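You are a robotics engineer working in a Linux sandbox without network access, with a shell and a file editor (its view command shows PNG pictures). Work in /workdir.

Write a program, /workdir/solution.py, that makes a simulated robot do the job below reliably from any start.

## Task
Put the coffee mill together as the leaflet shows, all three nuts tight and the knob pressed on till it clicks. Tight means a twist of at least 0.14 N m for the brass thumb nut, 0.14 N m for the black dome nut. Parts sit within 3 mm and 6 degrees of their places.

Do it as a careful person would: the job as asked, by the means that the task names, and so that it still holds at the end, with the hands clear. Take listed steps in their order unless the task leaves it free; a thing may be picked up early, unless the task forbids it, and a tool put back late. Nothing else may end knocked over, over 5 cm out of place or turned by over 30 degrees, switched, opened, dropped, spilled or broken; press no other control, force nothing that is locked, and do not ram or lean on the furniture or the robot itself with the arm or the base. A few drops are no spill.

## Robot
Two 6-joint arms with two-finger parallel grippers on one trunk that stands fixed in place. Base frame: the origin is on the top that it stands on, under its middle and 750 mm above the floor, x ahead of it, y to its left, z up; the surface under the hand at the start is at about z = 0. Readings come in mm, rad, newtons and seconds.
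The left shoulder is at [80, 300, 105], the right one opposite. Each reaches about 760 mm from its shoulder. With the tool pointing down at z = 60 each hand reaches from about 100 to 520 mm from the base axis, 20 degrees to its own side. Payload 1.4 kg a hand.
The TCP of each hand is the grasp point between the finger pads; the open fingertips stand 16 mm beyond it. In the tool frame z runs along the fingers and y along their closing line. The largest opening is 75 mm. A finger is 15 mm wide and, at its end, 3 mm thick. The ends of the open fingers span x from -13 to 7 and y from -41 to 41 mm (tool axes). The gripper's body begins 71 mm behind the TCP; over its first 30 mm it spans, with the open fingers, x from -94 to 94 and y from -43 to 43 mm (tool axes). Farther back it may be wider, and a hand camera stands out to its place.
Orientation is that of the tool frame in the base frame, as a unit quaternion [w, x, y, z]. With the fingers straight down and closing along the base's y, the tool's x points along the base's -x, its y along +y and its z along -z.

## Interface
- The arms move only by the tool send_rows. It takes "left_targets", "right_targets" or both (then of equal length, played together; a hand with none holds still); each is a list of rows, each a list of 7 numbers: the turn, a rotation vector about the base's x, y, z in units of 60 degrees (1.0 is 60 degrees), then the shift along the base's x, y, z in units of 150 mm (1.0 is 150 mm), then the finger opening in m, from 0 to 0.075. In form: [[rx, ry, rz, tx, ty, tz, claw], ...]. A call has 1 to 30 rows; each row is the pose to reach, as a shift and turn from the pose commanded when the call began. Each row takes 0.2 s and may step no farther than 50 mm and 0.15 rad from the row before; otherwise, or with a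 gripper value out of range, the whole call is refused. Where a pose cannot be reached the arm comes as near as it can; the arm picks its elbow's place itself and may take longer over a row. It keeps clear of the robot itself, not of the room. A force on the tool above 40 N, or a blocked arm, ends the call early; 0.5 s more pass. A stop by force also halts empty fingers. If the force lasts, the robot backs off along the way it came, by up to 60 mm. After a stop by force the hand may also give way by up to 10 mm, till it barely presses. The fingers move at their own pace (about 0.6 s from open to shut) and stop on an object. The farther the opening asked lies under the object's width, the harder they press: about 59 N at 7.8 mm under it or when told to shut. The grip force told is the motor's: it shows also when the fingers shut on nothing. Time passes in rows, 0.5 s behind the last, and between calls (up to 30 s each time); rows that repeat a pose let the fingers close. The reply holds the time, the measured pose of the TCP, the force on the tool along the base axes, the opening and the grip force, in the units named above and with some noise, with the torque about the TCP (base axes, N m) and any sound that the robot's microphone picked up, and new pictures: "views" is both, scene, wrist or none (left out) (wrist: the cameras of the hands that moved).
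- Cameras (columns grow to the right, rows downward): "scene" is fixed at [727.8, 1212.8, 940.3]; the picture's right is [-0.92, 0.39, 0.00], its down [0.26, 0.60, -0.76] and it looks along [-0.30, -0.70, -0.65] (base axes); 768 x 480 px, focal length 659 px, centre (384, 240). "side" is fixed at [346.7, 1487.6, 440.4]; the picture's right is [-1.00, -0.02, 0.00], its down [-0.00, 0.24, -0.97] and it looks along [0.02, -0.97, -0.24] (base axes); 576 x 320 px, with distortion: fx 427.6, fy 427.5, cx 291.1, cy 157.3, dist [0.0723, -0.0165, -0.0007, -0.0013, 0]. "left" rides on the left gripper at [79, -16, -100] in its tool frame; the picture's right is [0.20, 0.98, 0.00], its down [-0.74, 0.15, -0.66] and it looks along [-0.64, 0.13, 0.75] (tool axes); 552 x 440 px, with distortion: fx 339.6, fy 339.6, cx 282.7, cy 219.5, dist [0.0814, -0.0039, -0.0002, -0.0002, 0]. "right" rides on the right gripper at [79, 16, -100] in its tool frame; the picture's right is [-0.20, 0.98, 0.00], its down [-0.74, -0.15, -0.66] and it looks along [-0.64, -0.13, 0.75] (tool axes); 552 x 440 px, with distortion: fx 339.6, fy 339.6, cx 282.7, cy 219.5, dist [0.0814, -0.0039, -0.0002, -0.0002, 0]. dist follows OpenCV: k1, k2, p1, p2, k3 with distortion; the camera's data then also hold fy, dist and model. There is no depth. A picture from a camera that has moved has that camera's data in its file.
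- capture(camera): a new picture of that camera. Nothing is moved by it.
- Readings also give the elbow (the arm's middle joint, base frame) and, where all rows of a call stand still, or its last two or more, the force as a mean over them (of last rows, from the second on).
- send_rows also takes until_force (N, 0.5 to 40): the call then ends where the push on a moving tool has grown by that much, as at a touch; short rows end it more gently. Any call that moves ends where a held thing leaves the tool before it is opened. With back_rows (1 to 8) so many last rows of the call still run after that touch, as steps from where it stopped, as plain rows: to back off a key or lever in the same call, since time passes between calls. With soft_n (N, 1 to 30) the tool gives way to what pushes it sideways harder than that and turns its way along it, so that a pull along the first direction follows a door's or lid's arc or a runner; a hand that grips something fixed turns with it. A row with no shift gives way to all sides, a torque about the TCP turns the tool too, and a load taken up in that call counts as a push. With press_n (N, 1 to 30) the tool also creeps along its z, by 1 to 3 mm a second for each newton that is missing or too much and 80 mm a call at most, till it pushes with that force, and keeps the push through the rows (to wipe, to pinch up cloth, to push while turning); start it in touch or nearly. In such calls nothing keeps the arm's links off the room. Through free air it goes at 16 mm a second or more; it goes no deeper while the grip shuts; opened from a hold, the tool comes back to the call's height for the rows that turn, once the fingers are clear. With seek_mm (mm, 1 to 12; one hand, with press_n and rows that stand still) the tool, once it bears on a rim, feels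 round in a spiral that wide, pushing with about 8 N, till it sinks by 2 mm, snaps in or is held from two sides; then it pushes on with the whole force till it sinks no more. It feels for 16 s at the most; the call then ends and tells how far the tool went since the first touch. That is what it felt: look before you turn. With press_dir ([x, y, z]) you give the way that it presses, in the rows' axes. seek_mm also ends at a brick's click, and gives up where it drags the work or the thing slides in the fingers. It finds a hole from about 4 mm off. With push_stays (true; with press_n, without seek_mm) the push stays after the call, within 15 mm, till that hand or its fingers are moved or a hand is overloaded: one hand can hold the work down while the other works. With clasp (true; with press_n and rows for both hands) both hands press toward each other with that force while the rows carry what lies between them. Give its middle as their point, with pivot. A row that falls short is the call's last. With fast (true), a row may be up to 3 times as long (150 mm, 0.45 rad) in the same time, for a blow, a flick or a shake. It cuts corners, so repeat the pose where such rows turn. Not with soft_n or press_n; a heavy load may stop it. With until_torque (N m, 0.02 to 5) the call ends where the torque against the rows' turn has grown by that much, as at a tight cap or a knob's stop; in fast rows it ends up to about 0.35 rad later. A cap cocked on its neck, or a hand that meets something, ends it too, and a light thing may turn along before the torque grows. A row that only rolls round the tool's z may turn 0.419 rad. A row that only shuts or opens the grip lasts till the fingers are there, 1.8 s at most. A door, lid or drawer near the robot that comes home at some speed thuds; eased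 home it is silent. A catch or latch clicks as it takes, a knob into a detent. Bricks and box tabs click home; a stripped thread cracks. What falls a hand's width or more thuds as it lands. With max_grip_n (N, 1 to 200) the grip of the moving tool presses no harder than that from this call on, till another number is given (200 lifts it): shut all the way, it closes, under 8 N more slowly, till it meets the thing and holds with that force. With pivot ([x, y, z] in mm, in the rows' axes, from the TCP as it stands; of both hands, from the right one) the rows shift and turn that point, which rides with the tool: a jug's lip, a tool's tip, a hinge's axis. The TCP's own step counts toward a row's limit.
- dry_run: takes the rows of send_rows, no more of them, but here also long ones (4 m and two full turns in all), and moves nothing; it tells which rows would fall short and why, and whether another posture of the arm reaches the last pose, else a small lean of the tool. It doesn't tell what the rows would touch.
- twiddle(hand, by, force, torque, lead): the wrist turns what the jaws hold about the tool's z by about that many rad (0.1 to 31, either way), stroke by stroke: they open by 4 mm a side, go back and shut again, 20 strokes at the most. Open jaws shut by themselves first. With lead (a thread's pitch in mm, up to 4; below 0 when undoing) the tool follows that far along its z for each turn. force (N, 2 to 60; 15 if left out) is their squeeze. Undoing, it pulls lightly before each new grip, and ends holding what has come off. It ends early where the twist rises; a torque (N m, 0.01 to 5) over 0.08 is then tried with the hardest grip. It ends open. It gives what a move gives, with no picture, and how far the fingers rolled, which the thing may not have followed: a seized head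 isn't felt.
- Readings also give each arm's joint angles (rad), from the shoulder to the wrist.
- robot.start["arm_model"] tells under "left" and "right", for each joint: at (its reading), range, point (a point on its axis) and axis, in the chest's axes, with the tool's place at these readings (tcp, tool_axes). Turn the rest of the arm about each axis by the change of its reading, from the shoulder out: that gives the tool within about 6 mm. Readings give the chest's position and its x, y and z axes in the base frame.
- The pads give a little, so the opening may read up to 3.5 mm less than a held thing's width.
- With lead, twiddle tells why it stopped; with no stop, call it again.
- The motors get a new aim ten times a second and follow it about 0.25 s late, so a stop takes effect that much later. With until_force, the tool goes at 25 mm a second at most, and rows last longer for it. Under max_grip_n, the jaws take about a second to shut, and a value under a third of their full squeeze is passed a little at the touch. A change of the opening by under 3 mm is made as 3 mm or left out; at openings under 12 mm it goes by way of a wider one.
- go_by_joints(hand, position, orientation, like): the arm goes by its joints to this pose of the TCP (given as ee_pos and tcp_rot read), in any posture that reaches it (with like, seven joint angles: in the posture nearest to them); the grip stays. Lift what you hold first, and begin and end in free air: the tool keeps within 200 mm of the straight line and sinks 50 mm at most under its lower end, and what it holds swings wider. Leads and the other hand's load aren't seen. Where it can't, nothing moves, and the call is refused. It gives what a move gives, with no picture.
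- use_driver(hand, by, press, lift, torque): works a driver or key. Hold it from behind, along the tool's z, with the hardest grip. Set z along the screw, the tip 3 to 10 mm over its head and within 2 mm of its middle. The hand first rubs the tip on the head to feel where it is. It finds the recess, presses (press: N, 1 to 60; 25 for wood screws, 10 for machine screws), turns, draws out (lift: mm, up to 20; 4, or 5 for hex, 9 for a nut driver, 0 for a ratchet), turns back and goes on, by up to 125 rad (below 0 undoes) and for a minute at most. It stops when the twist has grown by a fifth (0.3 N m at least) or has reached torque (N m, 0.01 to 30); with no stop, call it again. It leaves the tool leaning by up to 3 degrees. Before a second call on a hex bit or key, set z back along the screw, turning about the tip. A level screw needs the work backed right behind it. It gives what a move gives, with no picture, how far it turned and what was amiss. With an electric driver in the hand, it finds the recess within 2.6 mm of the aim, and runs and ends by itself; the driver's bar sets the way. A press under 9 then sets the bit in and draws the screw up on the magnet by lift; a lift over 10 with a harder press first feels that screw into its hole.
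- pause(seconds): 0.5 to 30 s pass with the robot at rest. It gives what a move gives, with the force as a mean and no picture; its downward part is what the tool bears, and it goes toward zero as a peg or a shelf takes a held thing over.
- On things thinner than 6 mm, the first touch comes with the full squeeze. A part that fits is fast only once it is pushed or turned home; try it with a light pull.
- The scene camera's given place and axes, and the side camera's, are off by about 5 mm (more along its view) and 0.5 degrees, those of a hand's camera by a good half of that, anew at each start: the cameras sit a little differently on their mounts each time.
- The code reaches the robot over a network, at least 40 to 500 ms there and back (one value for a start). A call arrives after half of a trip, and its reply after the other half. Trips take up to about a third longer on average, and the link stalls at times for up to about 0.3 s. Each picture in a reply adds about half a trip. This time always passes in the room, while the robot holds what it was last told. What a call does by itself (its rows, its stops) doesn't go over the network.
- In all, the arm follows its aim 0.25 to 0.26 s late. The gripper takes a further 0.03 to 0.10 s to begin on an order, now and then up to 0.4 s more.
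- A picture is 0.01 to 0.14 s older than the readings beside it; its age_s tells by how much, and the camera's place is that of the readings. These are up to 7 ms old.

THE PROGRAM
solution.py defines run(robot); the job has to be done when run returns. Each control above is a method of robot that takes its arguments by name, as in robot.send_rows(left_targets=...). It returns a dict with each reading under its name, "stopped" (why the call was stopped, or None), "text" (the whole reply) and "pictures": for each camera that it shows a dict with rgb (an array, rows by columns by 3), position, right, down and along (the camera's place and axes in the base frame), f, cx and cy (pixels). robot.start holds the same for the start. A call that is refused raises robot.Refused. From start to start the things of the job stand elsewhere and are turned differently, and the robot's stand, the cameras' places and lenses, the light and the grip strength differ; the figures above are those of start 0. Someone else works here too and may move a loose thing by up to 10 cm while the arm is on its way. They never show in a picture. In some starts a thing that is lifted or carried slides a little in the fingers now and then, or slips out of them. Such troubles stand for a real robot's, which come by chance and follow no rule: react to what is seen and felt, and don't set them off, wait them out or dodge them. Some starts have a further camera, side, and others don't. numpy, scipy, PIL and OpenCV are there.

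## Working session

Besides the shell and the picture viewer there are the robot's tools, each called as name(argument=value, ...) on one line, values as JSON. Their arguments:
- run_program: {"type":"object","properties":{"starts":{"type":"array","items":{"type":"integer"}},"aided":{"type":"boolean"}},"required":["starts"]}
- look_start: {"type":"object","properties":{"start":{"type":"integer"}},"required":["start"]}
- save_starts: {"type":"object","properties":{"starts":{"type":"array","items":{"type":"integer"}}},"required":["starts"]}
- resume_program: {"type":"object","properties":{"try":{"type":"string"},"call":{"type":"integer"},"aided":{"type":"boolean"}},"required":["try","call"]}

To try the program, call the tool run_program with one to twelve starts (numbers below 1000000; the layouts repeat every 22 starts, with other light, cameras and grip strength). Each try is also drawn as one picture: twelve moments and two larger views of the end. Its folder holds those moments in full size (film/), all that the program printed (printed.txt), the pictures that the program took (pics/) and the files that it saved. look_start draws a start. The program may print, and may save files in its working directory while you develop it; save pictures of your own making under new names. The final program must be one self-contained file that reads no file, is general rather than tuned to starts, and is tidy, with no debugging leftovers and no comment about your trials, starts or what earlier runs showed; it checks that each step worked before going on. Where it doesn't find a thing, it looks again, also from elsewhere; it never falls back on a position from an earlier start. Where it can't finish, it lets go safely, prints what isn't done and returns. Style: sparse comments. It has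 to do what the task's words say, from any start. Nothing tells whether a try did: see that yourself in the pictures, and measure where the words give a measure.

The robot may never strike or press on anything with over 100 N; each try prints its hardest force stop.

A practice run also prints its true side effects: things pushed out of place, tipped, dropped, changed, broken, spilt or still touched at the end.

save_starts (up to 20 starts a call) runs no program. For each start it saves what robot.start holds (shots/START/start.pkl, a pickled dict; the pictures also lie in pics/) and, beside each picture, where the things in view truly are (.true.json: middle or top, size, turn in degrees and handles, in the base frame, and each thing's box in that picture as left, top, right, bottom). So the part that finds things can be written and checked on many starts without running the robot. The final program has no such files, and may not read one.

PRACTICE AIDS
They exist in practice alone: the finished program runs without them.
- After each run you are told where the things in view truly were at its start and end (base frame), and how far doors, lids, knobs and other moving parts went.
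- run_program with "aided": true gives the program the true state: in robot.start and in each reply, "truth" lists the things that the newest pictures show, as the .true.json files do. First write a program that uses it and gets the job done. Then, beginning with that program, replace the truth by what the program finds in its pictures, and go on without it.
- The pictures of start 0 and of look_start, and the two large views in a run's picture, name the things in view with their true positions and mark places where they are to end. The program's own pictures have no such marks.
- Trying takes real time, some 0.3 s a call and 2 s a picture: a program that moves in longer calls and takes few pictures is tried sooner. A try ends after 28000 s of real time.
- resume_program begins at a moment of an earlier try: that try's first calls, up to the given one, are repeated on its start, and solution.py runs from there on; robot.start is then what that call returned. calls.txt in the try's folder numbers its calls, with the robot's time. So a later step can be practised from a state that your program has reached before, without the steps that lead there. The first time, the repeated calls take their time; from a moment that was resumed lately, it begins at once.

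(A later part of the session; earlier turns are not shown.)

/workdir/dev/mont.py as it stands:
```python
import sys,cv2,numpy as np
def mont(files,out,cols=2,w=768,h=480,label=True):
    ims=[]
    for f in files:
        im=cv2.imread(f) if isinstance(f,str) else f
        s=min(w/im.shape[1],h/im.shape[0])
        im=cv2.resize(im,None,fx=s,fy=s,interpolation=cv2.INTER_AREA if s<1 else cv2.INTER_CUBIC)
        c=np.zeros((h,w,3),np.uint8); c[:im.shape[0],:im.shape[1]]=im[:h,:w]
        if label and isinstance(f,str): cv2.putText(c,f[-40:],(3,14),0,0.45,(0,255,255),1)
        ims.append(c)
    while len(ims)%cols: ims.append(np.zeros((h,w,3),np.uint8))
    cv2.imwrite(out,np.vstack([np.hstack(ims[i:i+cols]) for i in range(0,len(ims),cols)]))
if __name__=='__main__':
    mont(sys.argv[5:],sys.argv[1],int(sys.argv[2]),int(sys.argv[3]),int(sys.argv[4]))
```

View /workdir/view/a.png

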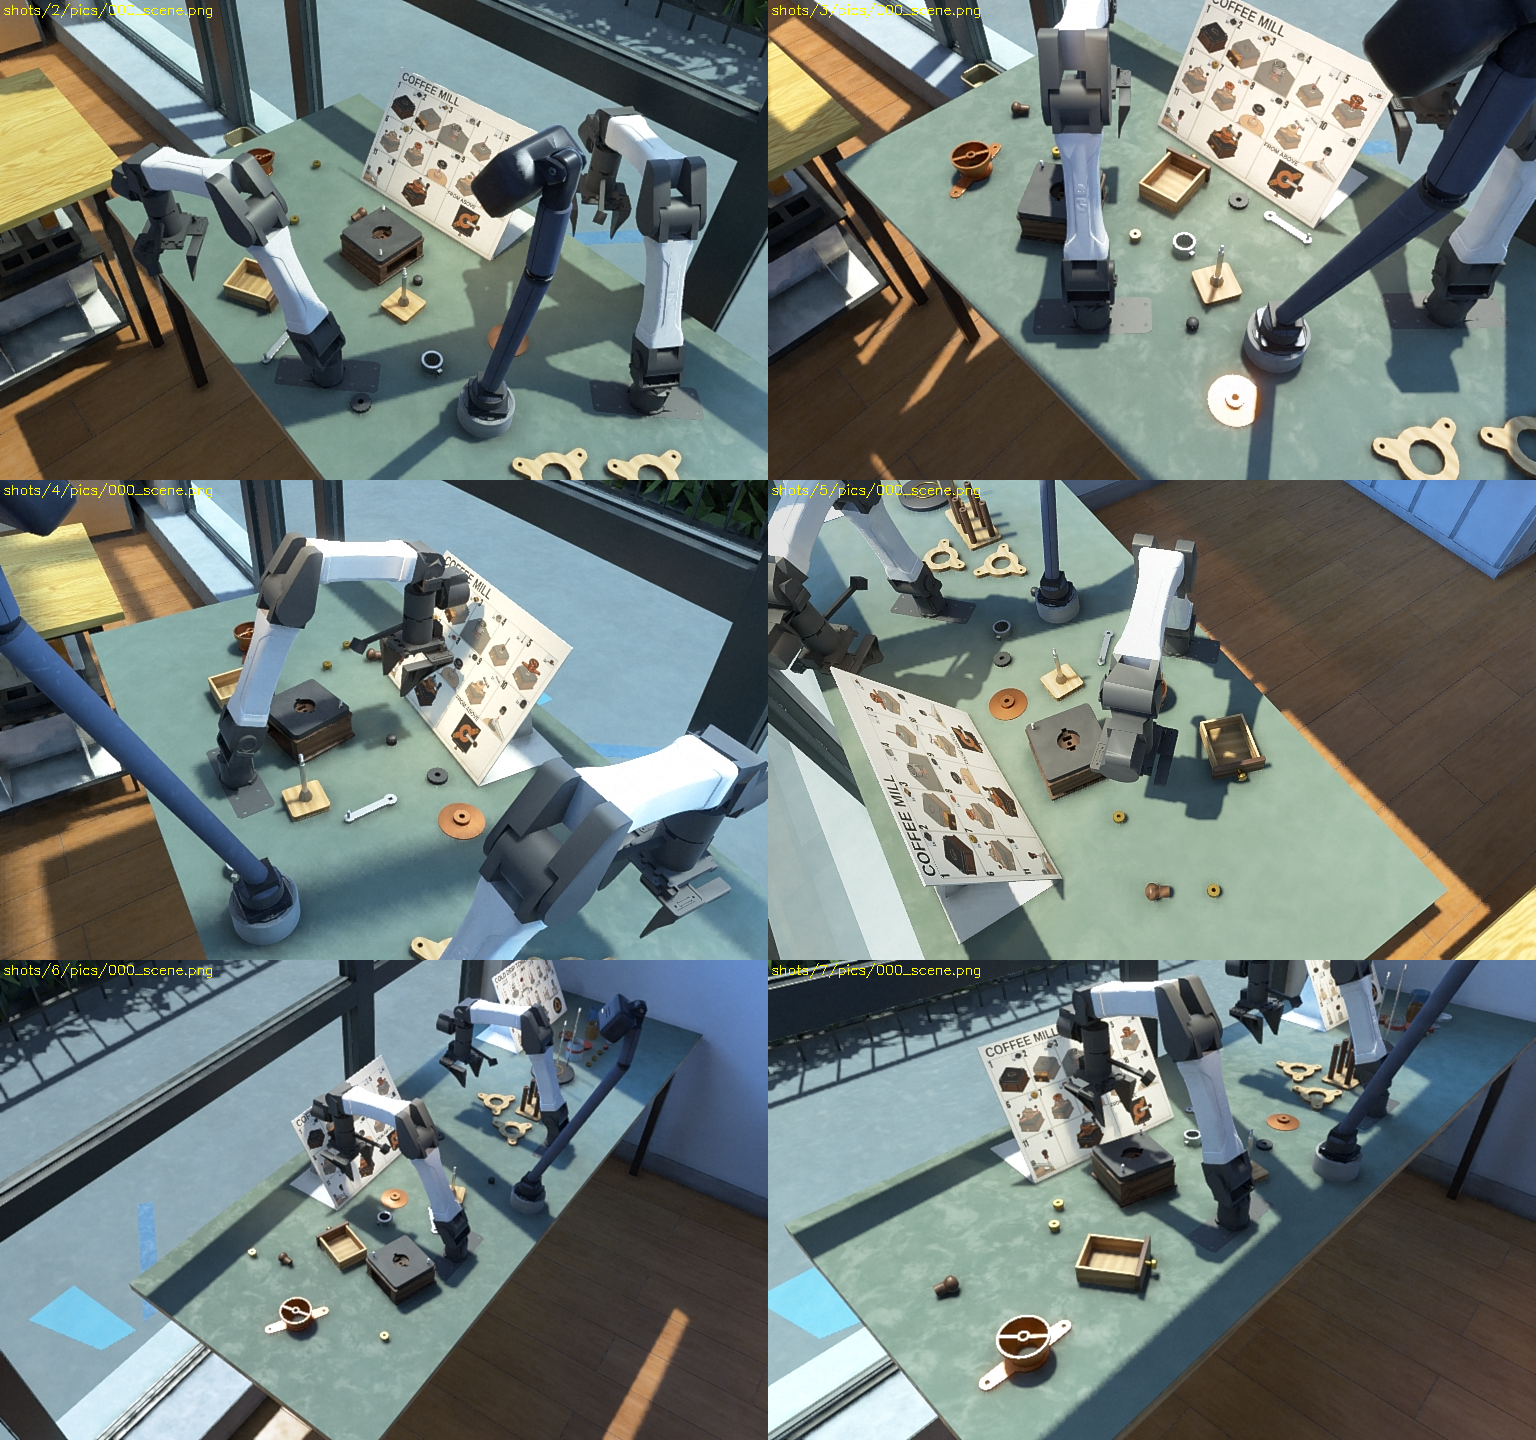

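View /workdir/view/b.png

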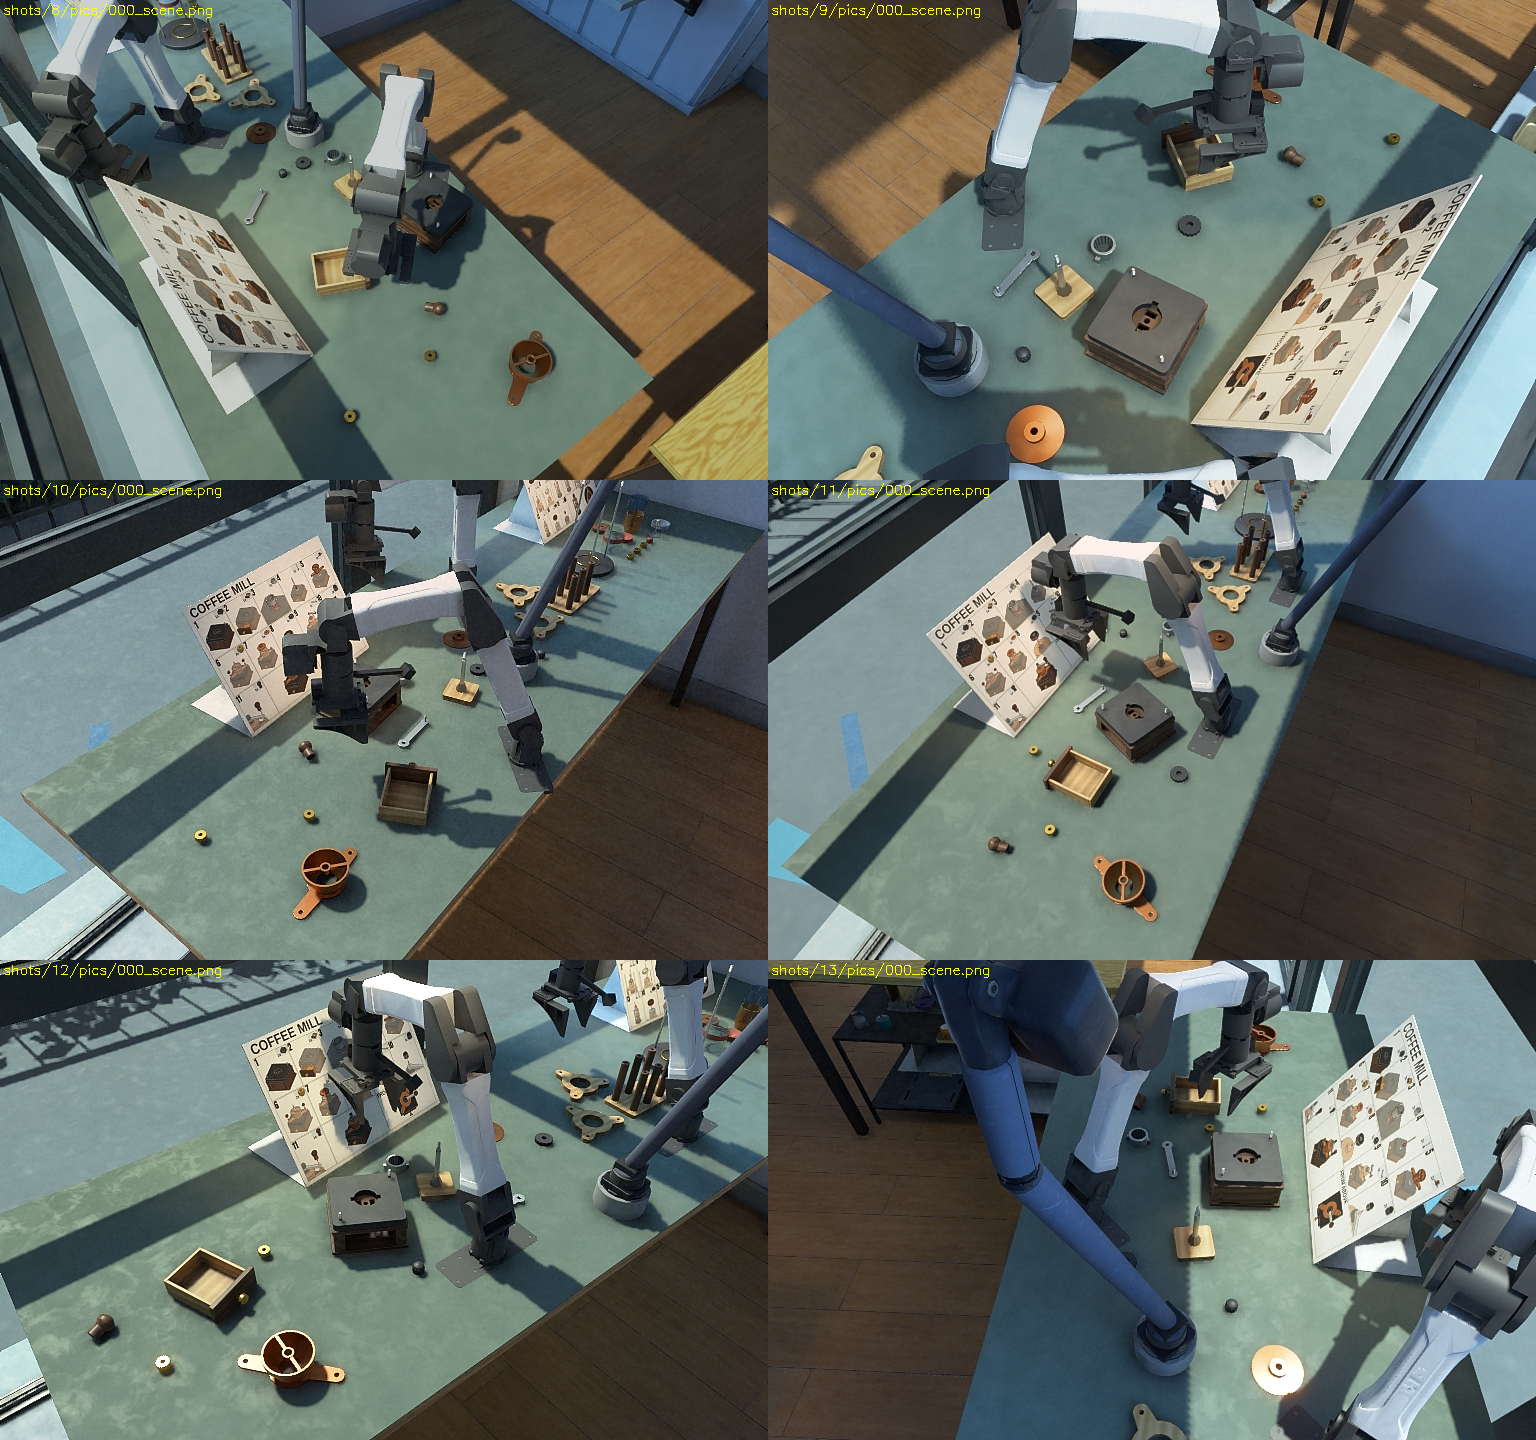

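```bash
cd /workdir; cat > dev/kin0.py <<'E'
import pickle,numpy as np
from scipy.spatial.transform import Rotation as Ro
np.set_printoptions(precision=2,suppress=True,linewidth=160)
def zero(m,q0):
    P=[np.array(p,float) for p in m['point']];A=[np.array(a,float) for a in m['axis']]
    t=np.array(m['tcp']);R=np.array(m['tool_axes']).T
    for i in range(7):
        if np.linalg.norm(A[i])<.5: continue
        Q=Ro.from_rotvec(A[i]/np.linalg.norm(A[i])*(q0[i]-m['at'][i])).as_matrix()
        for j in range(i+1,7):
            P[j]=P[i]+Q@(P[j]-P[i]);A[j]=Q@A[j]
        t=P[i]+Q@(t-P[i]);R=Q@R
    return np.array(P),np.array(A),t,R
for s in (0,1,2,3):
    d=pickle.load(open(f'shots/{s}/start.pkl','rb'))
    for h in('left','right'):
        P,A,t,R=zero(d['arm_model'][h],[0,0,0,np.pi/2,np.pi/2,np.pi/2,0])
        print(s,h,P[[0,1,3,4,5,6]].ravel(),t); print('   ',A[[0,1,3,4,5,6]].ravel(),R.ravel())
    print({c:(p['f'],p['cx'],p['cy'],p.get('dist'),p['rgb'].shape) for c,p in d['pictures'].items()})
    for h in('left','right'):
        q=d[h+'_tcp_rot'];R=Ro.from_quat(q[1:]+q[:1]).as_matrix();p=d['pictures'][h]
        print(h,R.T@(p['position']-d[h+'_ee_pos']),R.T@p['right'],R.T@p['down'],R.T@p['along'])
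E
python3 dev/kin0.py; python3 - <<'E'
import json,glob,pickle,numpy as np
rows={}
for s in range(40):
    d=pickle.load(open(f'/workdir/shots/{s}/start.pkl','rb'))
    for t in json.load(open(f'/workdir/shots/{s}/pics/000_scene.true.json'))['things']:
        rows.setdefault(t['name'],{}).setdefault(s%22,[]).append(t)
for n,v in rows.items():
    pts=[np.array(v[k][0]['centre'][:2])-[60,300] for k in sorted(v)]
    r=[np.hypot(*p) for p in pts];a=[np.degrees(np.arctan2(p[1],p[0])) for p in pts]
    print(n,len(v),'r %.0f..%.0f'%(min(r),max(r)),'ang %.0f..%.0f'%(min(a),max(a)),{tuple(t['size']) for k in v for t in v[k]})
for k in range(22):
    b=rows['coffee mill body'][k][0];p=np.array(b['centre'][:2])-[60,300]
    L=rows['leaflet'].get(k,[None])[0]
    print(k,b['centre'][:2],'r %.0f a %.0f'%(np.hypot(*p),np.degrees(np.arctan2(p[1],p[0]))),'yaw',b['yaw'],'leaf',L and (L['centre'][:2],L['yaw']),'drawer',rows['grounds drawer'][k][0]['centre'][:2],rows['grounds drawer'][k][0]['yaw'])
E
```

```text
0 left [ 60.   300.   -40.9   80.   299.93   0.    80.05 299.95 264.02 325.02 299.93 324.05 364.49 299.97 250.01 324.98 299.97 214.72] [280.96 300.01  83.73]
    [ 0.  0. -1.  0.  1.  0.  0.  1.  0.  0.  1.  0.  1. -0. -0.  0. -0.  1.] [-1.  0. -0.  0.  1.  0.  0.  0. -1.]
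0 right [  60.   -300.    -40.9    80.04 -299.95    0.     80.01 -299.97  264.05  325.02 -299.95  324.06  364.47 -300.05  250.07  324.95 -300.05  214.73] [ 280.98 -300.04   83.74]
    [ 0.  0.  1.  0.  1.  0.  0.  1.  0.  0.  1.  0. -1.  0. -0.  0. -0. -1.] [-1.  0.  0.  0.  1. -0. -0. -0. -1.]
{'scene': (659.4, 384.0, 240.0, None, (480, 768, 3)), 'right': (339.6, 282.7, 219.5, array([ 0.08, -0.  , -0.  , -0.  ,  0.  ]), (440, 552, 3)), 'left': (339.6, 282.7, 219.5, array([ 0.08, -0.  , -0.  , -0.  ,  0.  ]), (440, 552, 3)), 'side': (427.6, 291.1, 157.3, array([ 0.07, -0.02, -0.  , -0.  ,  0.  ]), (320, 576, 3))}
left [ 78.14 -15.85 -99.79] [0.2  0.98 0.  ] [-0.74  0.15 -0.66] [-0.64  0.13  0.76]
right [  79.37   15.94 -100.52] [-0.2   0.98  0.  ] [-0.74 -0.15 -0.66] [-0.64 -0.13  0.76]
1 left [ 60.   300.   -40.9   80.   299.94   0.    80.   299.94 264.02 324.97 300.   324.08 364.48 299.96 250.06 324.93 300.01 214.7 ] [280.99 300.01  83.79]
    [ 0.  0. -1.  0.  1.  0.  0.  1.  0.  0.  1.  0.  1. -0. -0.  0. -0.  1.] [-1. -0. -0.  0.  1.  0.  0.  0. -1.]
1 right [  60.   -300.    -40.9    80.   -299.93    0.     79.98 -299.92  263.99  324.98 -299.99  323.97  364.49 -299.94  249.95  325.04 -299.96  214.7 ] [ 280.97 -300.01   83.71]
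    [ 0.  0.  1. -0.  1.  0. -0.  1. -0. -0.  1. -0. -1. -0.  0. -0.  0. -1.] [-1. -0. -0. -0.  1.  0.  0.  0. -1.]
{'scene': (659.4, 384.0, 240.0, None, (480, 768, 3)), 'right': (339.6, 282.7, 219.5, array([ 0.08, -0.  , -0.  , -0.  ,  0.  ]), (440, 552, 3)), 'left': (339.6, 282.7, 219.5, array([ 0.08, -0.  , -0.  , -0.  ,  0.  ]), (440, 552, 3)), 'side': (357.6, 291.1, 157.3, array([ 0.07, -0.02, -0.  , -0.  ,  0.  ]), (320, 576, 3))}
left [ 78.54 -17.6  -99.52] [ 0.2   0.98 -0.  ] [-0.74  0.15 -0.66] [-0.64  0.13  0.75]
right [  78.37   17.61 -100.54] [-0.2   0.98  0.  ] [-0.74 -0.15 -0.66] [-0.64 -0.13  0.75]
2 left [ 60.   300.   -40.9   79.99 300.03   0.    80.02 299.94 264.05 324.97 299.97 324.09 364.5  300.04 250.07 324.99 299.98 214.77] [280.91 299.98  83.75]
    [ 0.  0. -1. -0.  1.  0. -0.  1.  0. -0.  1. -0.  1.  0.  0. -0.  0.  1.] [-1. -0.  0. -0.  1. -0.  0. -0. -1.]
2 right [  60.   -300.    -40.9    80.04 -299.95   -0.     79.95 -300.    264.05  324.97 -299.93  324.06  364.46 -299.95  250.03  324.93 -300.02  214.68] [ 280.99 -299.94   83.72]
    [ 0.  0.  1. -0.  1.  0. -0.  1.  0. -0.  1.  0. -1. -0. -0.  0. -0. -1.] [-1. -0.  0. -0.  1. -0. -0. -0. -1.]
{'scene': (659.4, 384.0, 240.0, None, (480, 768, 3)), 'right': (339.6, 282.7, 219.5, array([ 0.08, -0.  , -0.  , -0.  ,  0.  ]), (440, 552, 3)), 'left': (339.6, 282.7, 219.5, array([ 0.08, -0.  , -0.  , -0.  ,  0.  ]), (440, 552, 3)), 'side': (427.6, 291.1, 157.3, array([ 0.07, -0.02, -0.  , -0.  ,  0.  ]), (320, 576, 3))}
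left [ 78.37 -15.9  -99.53] [0.2  0.98 0.  ] [-0.74  0.15 -0.66] [-0.64  0.13  0.75]
right [  78.97   15.49 -100.64] [-0.2   0.98  0.  ] [-0.74 -0.15 -0.66] [-0.64 -0.13  0.75]
3 left [ 60.   300.   -40.9   80.   299.94   0.    80.03 299.96 264.05 325.01 299.97 324.08 364.48 300.04 250.1  325.01 300.01 214.75] [281.01 300.06  83.77]
    [ 0.  0. -1. -0.  1.  0. -0.  1.  0. -0.  1. -0.  1.  0.  0. -0. -0.  1.] [-1.  0.  0.  0.  1.  0. -0.  0. -1.]
3 right [  60.   -300.    -40.9    80.   -299.97    0.     80.03 -299.98  264.05  324.95 -299.94  324.03  364.52 -300.06  250.05  324.95 -300.02  214.7 ] [ 280.95 -299.98   83.72]
    [ 0.  0.  1.  0.  1.  0.  0.  1.  0.  0.  1.  0. -1.  0. -0. -0. -0. -1.] [-1.  0. -0.  0.  1. -0. -0. -0. -1.]
{'scene': (556.9, 384.0, 240.0, None, (480, 768, 3)), 'right': (339.6, 282.7, 219.5, array([ 0.08, -0.  , -0.  , -0.  ,  0.  ]), (440, 552, 3)), 'left': (339.6, 282.7, 219.5, array([ 0.08, -0.  , -0.  , -0.  ,  0.  ]), (440, 552, 3)), 'side': (427.6, 291.1, 157.3, array([ 0.07, -0.02, -0.  , -0.  ,  0.  ]), (320, 576, 3))}
left [ 79.44 -16.45 -99.53] [ 0.2   0.98 -0.  ] [-0.74  0.15 -0.66] [-0.64  0.13  0.75]
right [  77.98   16.08 -100.26] [-0.2   0.98  0.  ] [-0.74 -0.15 -0.66] [-0.64 -0.13  0.75]
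coffee mill body 22 r 171..406 ang -68..72 {(140.0, 138.0, 93.0)}
grounds drawer 22 r 158..485 ang -27..89 {(104.0, 136.0, 42.0)}
burr spindle 22 r 135..468 ang -80..1 {(25.0, 25.0, 113.0)}
copper hopper 22 r 167..686 ang -11..94 {(127.0, 127.0, 46.0)}
hopper lid 22 r 171..596 ang -124..-11 {(82.0, 82.0, 14.0)}
grind wheel 22 r 96..772 ang -131..83 {(40.0, 40.0, 10.0)}
steel crank 22 r 117..507 ang -79..62 {(106.0, 24.0, 24.0)}
brass thumb nut 22 r 341..720 ang -4..92 {(22.0, 22.0, 15.0)}
black dome nut 21 r 92..556 ang -118..73 {(22.0, 22.0, 20.0)}
crank knob 22 r 293..771 ang -30..93 {(29.0, 29.0, 40.0)}
spindle block 13 r 160..468 ang -80..1 {(70.0, 70.0, 14.0)}
leaflet 20 r 463..611 ang -41..19 {(420.0, 193.0, 265.0)}
ring burr 22 r 135..744 ang -108..54 {(53.0, 42.0, 22.0)}
ring shelf 17 r 548..879 ang -104..-59 {(133.0, 119.0, 12.0)}
wooden pillar 10 r 604..700 ang -80..-74 {(18.0, 18.0, 100.0)}
0 [452.0, 196.0] r 406 a -15 yaw -42.0 leaf ([609.0, 32.0], -130.0) drawer [291.0, 322.0] -68.0
1 [243.0, 432.0] r 226 a 36 yaw -3.0 leaf None drawer [64.0, 498.0] 1.0
2 [387.0, 228.0] r 335 a -12 yaw -42.0 leaf ([598.0, 88.0], -128.0) drawer [258.0, 473.0] -17.0
3 [282.0, 364.0] r 231 a 16 yaw -11.0 leaf ([458.0, -35.0], -136.0) drawer [365.0, 145.0] 54.0
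4 [224.0, 349.0] r 171 a 17 yaw -79.0 leaf ([549.0, 258.0], -95.0) drawer [164.0, 546.0] 91.0
5 [393.0, 152.0] r 364 a -24 yaw -143.0 leaf ([550.0, -15.0], -134.0) drawer [319.0, 458.0] 116.0
6 [130.0, 463.0] r 177 a 67 yaw 163.0 leaf ([527.0, 165.0], -89.0) drawer [326.0, 480.0] 71.0
7 [295.0, 343.0] r 239 a 10 yaw 75.0 leaf ([523.0, 281.0], -94.0) drawer [126.0, 547.0] -57.0
8 [216.0, 375.0] r 173 a 26 yaw 149.0 leaf ([530.0, -30.0], -131.0) drawer [398.0, 208.0] -157.0
9 [290.0, 23.0] r 360 a -50 yaw 57.0 leaf ([554.0, -21.0], -131.0) drawer [405.0, 376.0] -166.0
10 [387.0, 111.0] r 378 a -30 yaw -130.0 leaf ([558.0, -34.0], -132.0) drawer [319.0, 387.0] -17.0
11 [225.0, 406.0] r 196 a 33 yaw 158.0 leaf ([561.0, 344.0], -92.0) drawer [280.0, 586.0] 89.0
12 [245.0, 439.0] r 231 a 37 yaw -119.0 leaf ([534.0, 280.0], -81.0) drawer [271.0, 737.0] -67.0
13 [359.0, 165.0] r 328 a -24 yaw 138.0 leaf ([530.0, 9.0], -138.0) drawer [451.0, 418.0] -135.0
14 [294.0, 462.0] r 285 a 35 yaw 84.0 leaf ([530.0, 362.0], -97.0) drawer [106.0, 494.0] 87.0
15 [176.0, 16.0] r 307 a -68 yaw -41.0 leaf ([530.0, 94.0], -95.0) drawer [233.0, 262.0] -95.0
16 [381.0, 154.0] r 353 a -24 yaw 3.0 leaf ([499.0, -77.0], -132.0) drawer [208.0, 355.0] 70.0
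17 [224.0, 350.0] r 171 a 17 yaw 90.0 leaf ([535.0, 379.0], -91.0) drawer [202.0, 500.0] -87.0
18 [132.0, 522.0] r 233 a 72 yaw -161.0 leaf None drawer [184.0, 702.0] -81.0
19 [360.0, 249.0] r 304 a -10 yaw -149.0 leaf ([513.0, 63.0], -140.0) drawer [362.0, 473.0] -48.0
20 [315.0, 393.0] r 271 a 20 yaw -85.0 leaf ([539.0, 467.0], -84.0) drawer [118.0, 612.0] 105.0
21 [395.0, 213.0] r 346 a -15 yaw 124.0 leaf ([509.0, -3.0], -133.0) drawer [423.0, 462.0] -57.0
```

```bash
cd /workdir; cat > dev/layouts.py <<'E'
import json,glob,pickle,numpy as np,cv2
L={}
for s in range(40):
    for t in json.load(open(f'/workdir/shots/{s}/pics/000_scene.true.json'))['things']:
        L.setdefault(s%22,{})[(t['name'],tuple(t['centre']))]=t
LAY={k:list(v.values()) for k,v in L.items()}
if __name__=='__main__':
    ims=[]
    S=0.27
    for k in range(22):
        im=np.full((290,380,3),255,np.uint8)
        P=lambda x,y:(int((900-y)*S),int((850-x)*S))
        for b in((60,300),(60,-300)):
            cv2.circle(im,P(*b),int(45*S),(0,0,0),-1);cv2.circle(im,P(*b),int(480*S),(200,200,200),1)
        cv2.circle(im,P(0,0),int(45*S),(120,60,60),-1)
        ab={'coffee mill body':'B','grounds drawer':'D','burr spindle':'S','copper hopper':'H','hopper lid':'L','grind wheel':'W','steel crank':'C','brass thumb nut':'t','black dome nut':'d','crank knob':'K','ring burr':'R'}
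        for t in LAY[k]:
            c=np.array(t['centre'][:2]);a=np.radians(t['yaw']);R=np.array([[np.cos(a),-np.sin(a)],[np.sin(a),np.cos(a)]])
            pts=np.array([P(*(c+R@(np.array(t['size'][:2])*u/2))) for u in([1,1],[1,-1],[-1,-1],[-1,1])])
            cv2.polylines(im,[pts],True,(0,0,200) if t['name'] in ab else (150,150,0),1)
            if t['name'] in('coffee mill body','grounds drawer'): cv2.line(im,P(*c),P(*(c+R@[0,-90])),(0,150,0),1)
            if t['name'] in ab: cv2.putText(im,ab[t['name']],tuple(np.array(P(*c))+[3,-3]),0,0.45,(200,0,0),1)
        cv2.putText(im,str(k),(5,20),0,0.7,(0,0,0),2);cv2.rectangle(im,(0,0),(379,289),(0,0,0))
        ims.append(im)
    ims+= [ims[0]*0]*2
    cv2.imwrite('view/a.png',np.vstack([np.hstack(ims[i:i+4]) for i in range(0,24,4)]))
E
python3 dev/layouts.py
```

```text
(no output)
```

View /workdir/view/a.png

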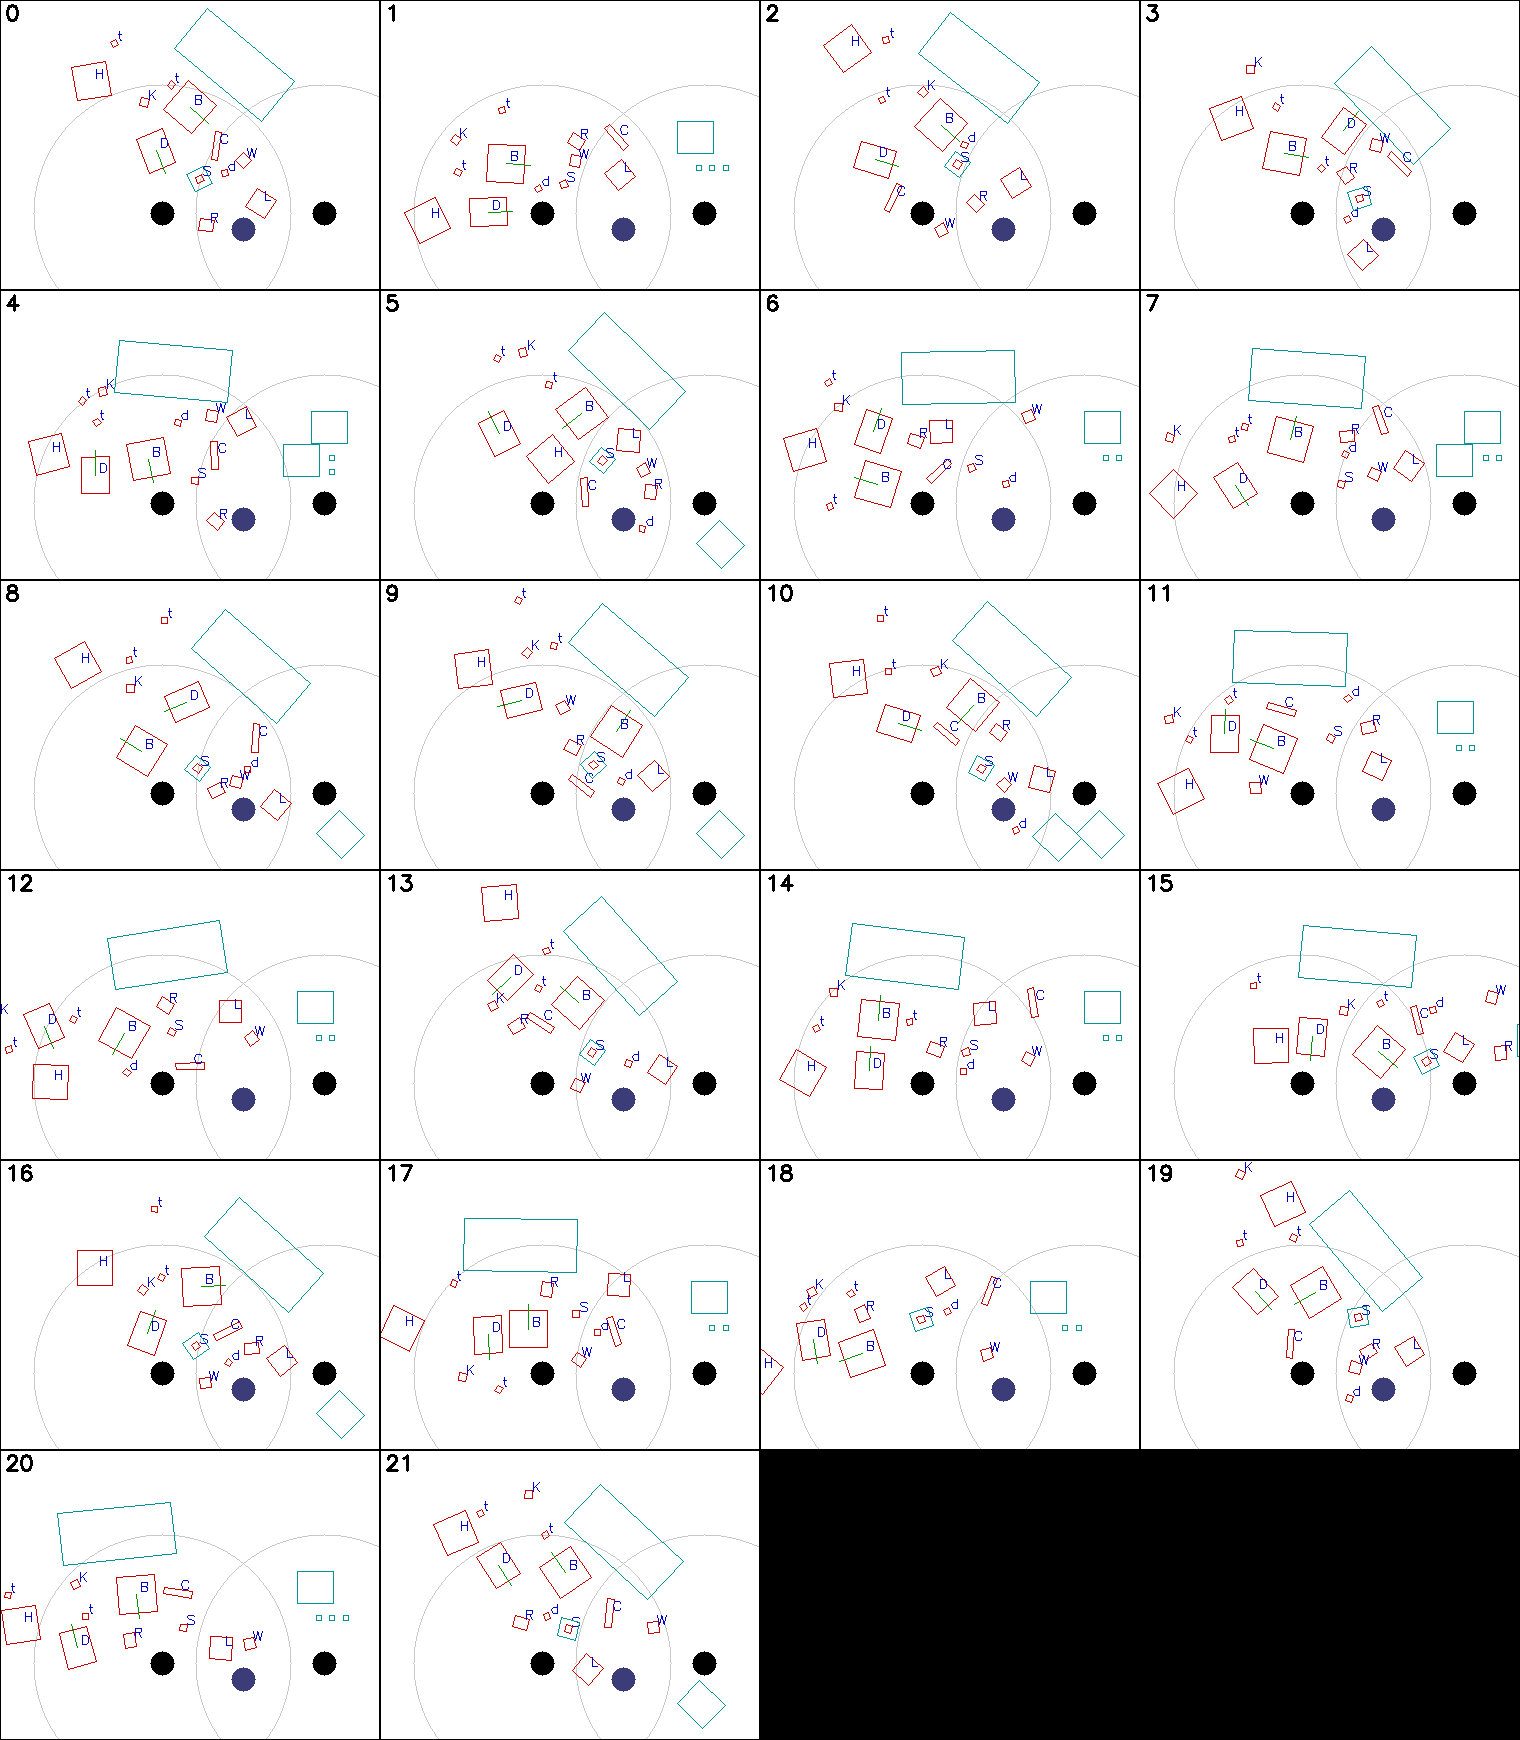

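```bash
cd /workdir; cat > dev/lib0.py <<'E'
import numpy as np, time, pickle
from scipy.spatial.transform import Rotation as Ro
np.set_printoptions(precision=2,suppress=True,linewidth=160)
def rv(v): return Ro.from_rotvec(v).as_matrix()
def logr(R): return Ro.from_matrix(R).as_rotvec()
def qmat(q): return Ro.from_quat([q[1],q[2],q[3],q[0]]).as_matrix()
def matq(R):
    q=Ro.from_matrix(R).as_quat(); return [float(q[3]),float(q[0]),float(q[1]),float(q[2])]
DOWN=np.diag([-1.,1,-1])
def Rz(a): return rv([0,0,a])
def Ry(a): return rv([0,a,0])
def Rx(a): return rv([a,0,0])
def tool(az,pitch=0,roll=0): return Rz(az)@Ry(-pitch)@Rz(roll)@DOWN
class A:
    def __init__(s,robot,h):
        s.r=robot;s.h=h;s.last=robot.start;s.p,s.R=s.pose();s.g=0.075
    def pose(s,r=None):
        r=r or s.last
        return np.array(r[s.h+'_ee_pos']),qmat(r[s.h+'_tcp_rot'])
    def show(s,tag=''):
        r=s.last;p,R=s.pose();h=s.h
        print(tag,'t%.1f'%r['time_s'],'p',p,'dp',p-s.p,'dR',np.degrees(logr(R@s.R.T)),'F',r[h+'_force'],'T',r[h+'_torque'],'w',r[h+'_width'],r[h+'_grip_force'],'q',r[h+'_joint angles'],r['stopped'])
    def joints(s,p,R,**k):
        s.last=s.r.go_by_joints(hand=s.h,position=[float(x) for x in p],orientation=matq(R),**k);s.p=np.array(p,float);s.R=R;s.show('J')
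        return s.last
    def move(s,p=None,R=None,g=None,step=30,astep=0.12,hold=0,**k):
        p=s.p if p is None else np.array(p,float);R=s.R if R is None else R
        if g is not None: s.g=g
        d=p-s.p;w=logr(R@s.R.T)
        n=int(max(1,np.ceil(np.linalg.norm(d)/step),np.ceil(np.linalg.norm(w)/astep)))
        n=min(n,30-hold)
        rows=[[*map(float,w*min(i,n)/n/np.radians(60)),*map(float,d*min(i,n)/n/150),s.g] for i in range(1,n+1+hold)]
        s.last=s.r.send_rows(**{s.h+'_targets':rows},**k);s.p=p;s.R=R;s.show('M')
        return s.last
E
cat > solution.py <<'E'
import sys; sys.path.insert(0,'/workdir/dev')
from lib0 import *
def run(robot):
    import os; print(os.getcwd(), dir(robot))
    a=A(robot,'left')
    a.move(a.p+[-100,0,60],tool(0,0.5))
    print(a.last['text'])
    for z in (290,220,150):
        for y in (420,320,220,120):
            x=350+(z-150)*0.55+(y-258)*0.087
            az=np.arctan2(y-300,x-60)
            a.move([x,y,z],tool(az,np.radians(52)),hold=1,views='wrist')
    print(a.last['text'])
    print(a.last.keys())
E
```

```text
(no output)
```

run_program(starts=[4], aided=true)

```text
start 4: the program ran to its end; ended at 27 s after 13 calls; force stops 0; side effects: none; picture: runs/004_start4/film.png
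truly, at the start (base frame, mm): coffee mill body middle [224.0, 349.0, 47.0], turned -79.0 degrees; grounds drawer middle [164.0, 546.0, 21.0], turned 91.0 degrees; ring burr middle [-6.0, 101.0, 11.0], turned -131.0 degrees; burr spindle middle [144.0, 178.0, 63.0], turned -94.0 degrees; copper hopper middle [241.0, 719.0, 23.0], turned 14.0 degrees; hopper lid middle [362.0, 5.0, 7.0], turned -62.0 degrees; grind wheel middle [384.0, 114.0, 5.0], turned 79.0 degrees; steel crank middle [237.0, 106.0, 12.0], turned -178.0 degrees; brass thumb nut middle [360.0, 541.0, 8.0], turned -50.0 degrees; brass thumb nut middle [439.0, 595.0, 8.0], turned -44.0 degrees; black dome nut middle [359.0, 242.0, 10.0], turned 169.0 degrees; crank knob middle [474.0, 520.0, 13.0], turned 11.0 degrees; ring shelf middle [341.0, -320.0, 6.0], turned -90.0 degrees; leaflet middle [549.0, 258.0, 133.0], turned -95.0 degrees; wooden pillar middle [176.0, -330.0, 60.0], turned -90.0 degrees; ring shelf middle [218.0, -215.0, 6.0], turned -90.0 degrees
truly, at the end (base frame, mm): coffee mill body middle [224.0, 349.0, 47.0], turned -79.0 degrees; grounds drawer middle [164.0, 546.0, 21.0], turned 91.0 degrees; ring burr middle [-6.0, 101.0, 11.0], turned -131.0 degrees; burr spindle middle [144.0, 178.0, 63.0], turned -94.0 degrees; copper hopper middle [241.0, 719.0, 23.0], turned 14.0 degrees; hopper lid middle [362.0, 5.0, 7.0], turned -62.0 degrees; grind wheel middle [384.0, 114.0, 5.0], turned 79.0 degrees; steel crank middle [237.0, 106.0, 12.0], turned -178.0 degrees; brass thumb nut middle [360.0, 541.0, 8.0], turned -50.0 degrees; brass thumb nut middle [439.0, 595.0, 8.0], turned -44.0 degrees; black dome nut middle [359.0, 242.0, 10.0], turned 169.0 degrees; crank knob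 middle [474.0, 520.0, 13.0], turned 11.0 degrees; ring shelf middle [341.0, -320.0, 6.0], turned -90.0 degrees; wooden pillar middle [176.0, -330.0, 60.0], turned -90.0 degrees; ring shelf middle [218.0, -215.0, 6.0], turned -90.0 degrees; spindle block middle [144.0, 178.0, 7.0], turned -94.0 degrees
0.1 q [-0.33, -0.265, 0.0, 1.901, 0.593, 1.574, 0.0] None
M t14.7 p [397.2 320.5 221.3] dp [3.31 0.5  1.3 ] dR [ 0.04 -0.36 -0.1 ] F [1.0, 0.1, 0.5] T [0.02, 0.0, 0.02] w 75.0 0.0 q [-0.063, -0.358, 0.0, 1.965, 0.621, 1.567, -0.002] None
M t16.5 p [386.1 219.7 220.3] dp [ 0.91 -0.3   0.3 ] dR [-0.01  0.16  0.  ] F [-1.3, 0.3, -1.1] T [-0.02, 0.01, -0.02] w 75.0 0.0 q [0.243, -0.36, 0.0, 1.965, 0.632, 1.573, 0.002] None
M t18.3 p [376.3 119.9 220.2] dp [-0.19 -0.1   0.2 ] dR [0.09 0.27 0.26] F [-1.7, 1.8, -2.7] T [-0.01, -0.01, 0.04] w 75.0 0.1 q [0.52, -0.253, 0.0, 1.892, 0.599, 1.576, 0.003] None
M t21.6 p [362.2 420.5 150.2] dp [-1.89  0.5   0.2 ] dR [ 0.31 -0.24  0.01] F [-0.1, -0.1, 1.1] T [-0.01, 0.0, 0.01] w 75.0 0.1 q [-0.38, -0.428, 0.0, 2.292, 0.365, 1.569, -0.005] None
M t23.6 p [355.  321.2 150.6] dp [-0.39  1.2   0.6 ] dR [ 0.15 -0.25  0.02] F [-2.5, 2.5, -3.8] T [-0.11, -0.12, -0.02] w 75.0 0.0 q [-0.073, -0.557, 0.0, 2.356, 0.431, 1.567, -0.005] None
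M t25.4 p [344.4 220.8 147. ] dp [-2.29  0.8  -3.  ] dR [-0.02  0.58  0.07] F [-0.3, 0.8, -1.5] T [0.02, 0.04, -0.03] w 75.0 0.0 q [0.271, -0.548, 0.0, 2.356, 0.436, 1.567, 0.002] None
M t27.3 p [336.4 123.1 146.9] dp [-1.59  3.1  -3.1 ] dR [-0.04  0.27  0.32] F [-0.9, 2.0, -1.1] T [0.01, 0.02, 0.01] w 75.0 0.1 q [0.567, -0.408, 0.0, 2.288, 0.36, 1.567, 0.002] None
time_s: 27.3
left_ee_pos: [336.4, 123.1, 146.9]
left_tcp_rot: [0.419, 0.252, 0.864, -0.124]
left_force: [-0.9, 2.0, -1.1]
left_torque: [0.01, 0.02, 0.01]
left_width: 75.0
left_grip_force: 0.1
left_joint angles: [0.567, -0.408, 0.0, 2.288, 0.36, 1.567, 0.002]
left_elbow: [-12.0, 346.0, 347.1]
right_ee_pos: [397.4, -296.6, 117.6]
right_tcp_rot: [-0.019, -0.001, 1.0, 0.002]
right_force: [-0.6, 0.0, 0.8]
right_torque: [0.03, -0.02, 0.0]
right_width: 75.0
right_grip_force: 0.1
right_joint angles: [0.007, 0.466, 0.0, 1.285, 1.429, 1.566, 0.005]
right_elbow: [198.9, -299.0, 341.0]
left joints allow a turn about the tool's z of: [2.094, -2.094]
chest position: [-0.2, -0.1, 105.0]
chest axes: [[1.0, 0.0, 0.0], [0.0, 1.0, 0.0], [0.0, 0.0, 1.0]]
dict_keys(['stopped', 'text', 'time_s', 'left_ee_pos', 'left_tcp_rot', 'left_force', 'left_torque', 'left_width', 'left_grip_force', 'left_joint angles', 'left_elbow', 'right_ee_pos', 'right_tcp_rot', 'right_force', 'right_torque', 'right_width', 'right_grip_force', 'right_joint angles', 'right_elbow', "left joints allow a turn about the tool's z of", 'chest position', 'chest axes', 'truth', 'pictures'])
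```

```bash
cd /workdir; ls runs/004_start4 runs/004_start4/pics; head -c 1500 runs/004_start4/printed.txt; cat runs/004_start4/calls.txt | cut -c1-200 | head -5; python3 - <<'E'
import cv2,glob,sys
sys.path.insert(0,'dev')
from mont import mont
fs=sorted(glob.glob('runs/004_start4/pics/*left.png'))[-12:]
mont([cv2.imread(f)[::-1,::-1] for f in fs],'view/a.png',4,440,350)
E
```

```text
runs/004_start4:
calls.txt
film
film.png
pics
printed.txt
solution.py

runs/004_start4/pics:
000_left.json
000_left.png
000_right.json
000_right.png
000_scene.json
000_scene.png
000_side.json
000_side.png
002_left.json
002_left.png
003_left.json
003_left.png
005_left.json
005_left.png
006_left.json
006_left.png
007_left.json
007_left.png
009_left.json
009_left.png
010_left.json
010_left.png
011_left.json
011_left.png
013_left.json
013_left.png
014_left.json
014_left.png
016_left.json
016_left.png
017_left.json
017_left.png
/workdir/runs/004_start4 ['Refused', '__class__', '__copy__', '__deepcopy__', '__delattr__', '__dict__', '__dir__', '__doc__', '__eq__', '__firstlineno__', '__format__', '__ge__', '__getattr__', '__getattribute__', '__getstate__', '__gt__', '__hash__', '__init__', '__init_subclass__', '__le__', '__lt__', '__module__', '__ne__', '__new__', '__reduce__', '__reduce_ex__', '__repr__', '__setattr__', '__sizeof__', '__static_attributes__', '__str__', '__subclasshook__', '__weakref__', '_answer', '_n', 'start']
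M t1.6 p [296.9 297.5 170. ] dp [-0.2  0.2  0.5] dR [ 0.11  0.05 -0.44] F [1.8, 0.6, 3.1] T [-0.03, 0.07, -0.07] w 75.0 0.1 q [0.012, -0.412, 0.0, 2.002, 1.051, 1.574, 0.003] None
time_s: 1.6
left_ee_pos: [296.9, 297.5, 170.0]
left_tcp_rot: [0.247, 0.004, 0.969, 0.0]
left_force: [1.8, 0.6, 3.1]
left_torque: [-0.03, 0.07, -0.07]
left_width: 75.0
left_grip_force: 0.1
left_joint angles: [0.012, -0.412, 0.0, 2.002, 1.051, 1.574, 0.003]
left_elbow: [-26.0, 300.9, 347.1]
right_ee_pos: [397.5, -296.4, 117.6]
right_tcp_rot: [-0.019, -0.001, 1.0, 0.002]
right_force: [0.3, 0.3, 0.6]
right_torque: [-0.01, 0.0, -0.03]
right_width: 75.0
right_grip_force: 0.1
right_joint angles: [0.009, 0.466, 0.0, 1.285, 1.429, 1.566, 0.005]
right_elbow: [198.9, -299.0, 341.0]
left joints allow a turn about the tool's z of: [2.269, -2.269]
chest position: [-0.2, -0.1, 105.0]
chest axes: [[1.0, 0.0, 0.0], [0.0, 1.0, 0.0], [0.0, 0.0, 1.0]]
M t4.2 p [439.1 415.2 287.5] dp [-1.99 -4.8  -2.5 ] dR [ 0.07  0.33 1 1.6 s send_rows
2 4.2 s send_rows
3 6.0 s send_rows
4 7.8 s send_rows
5 9.7 s send_rows
```

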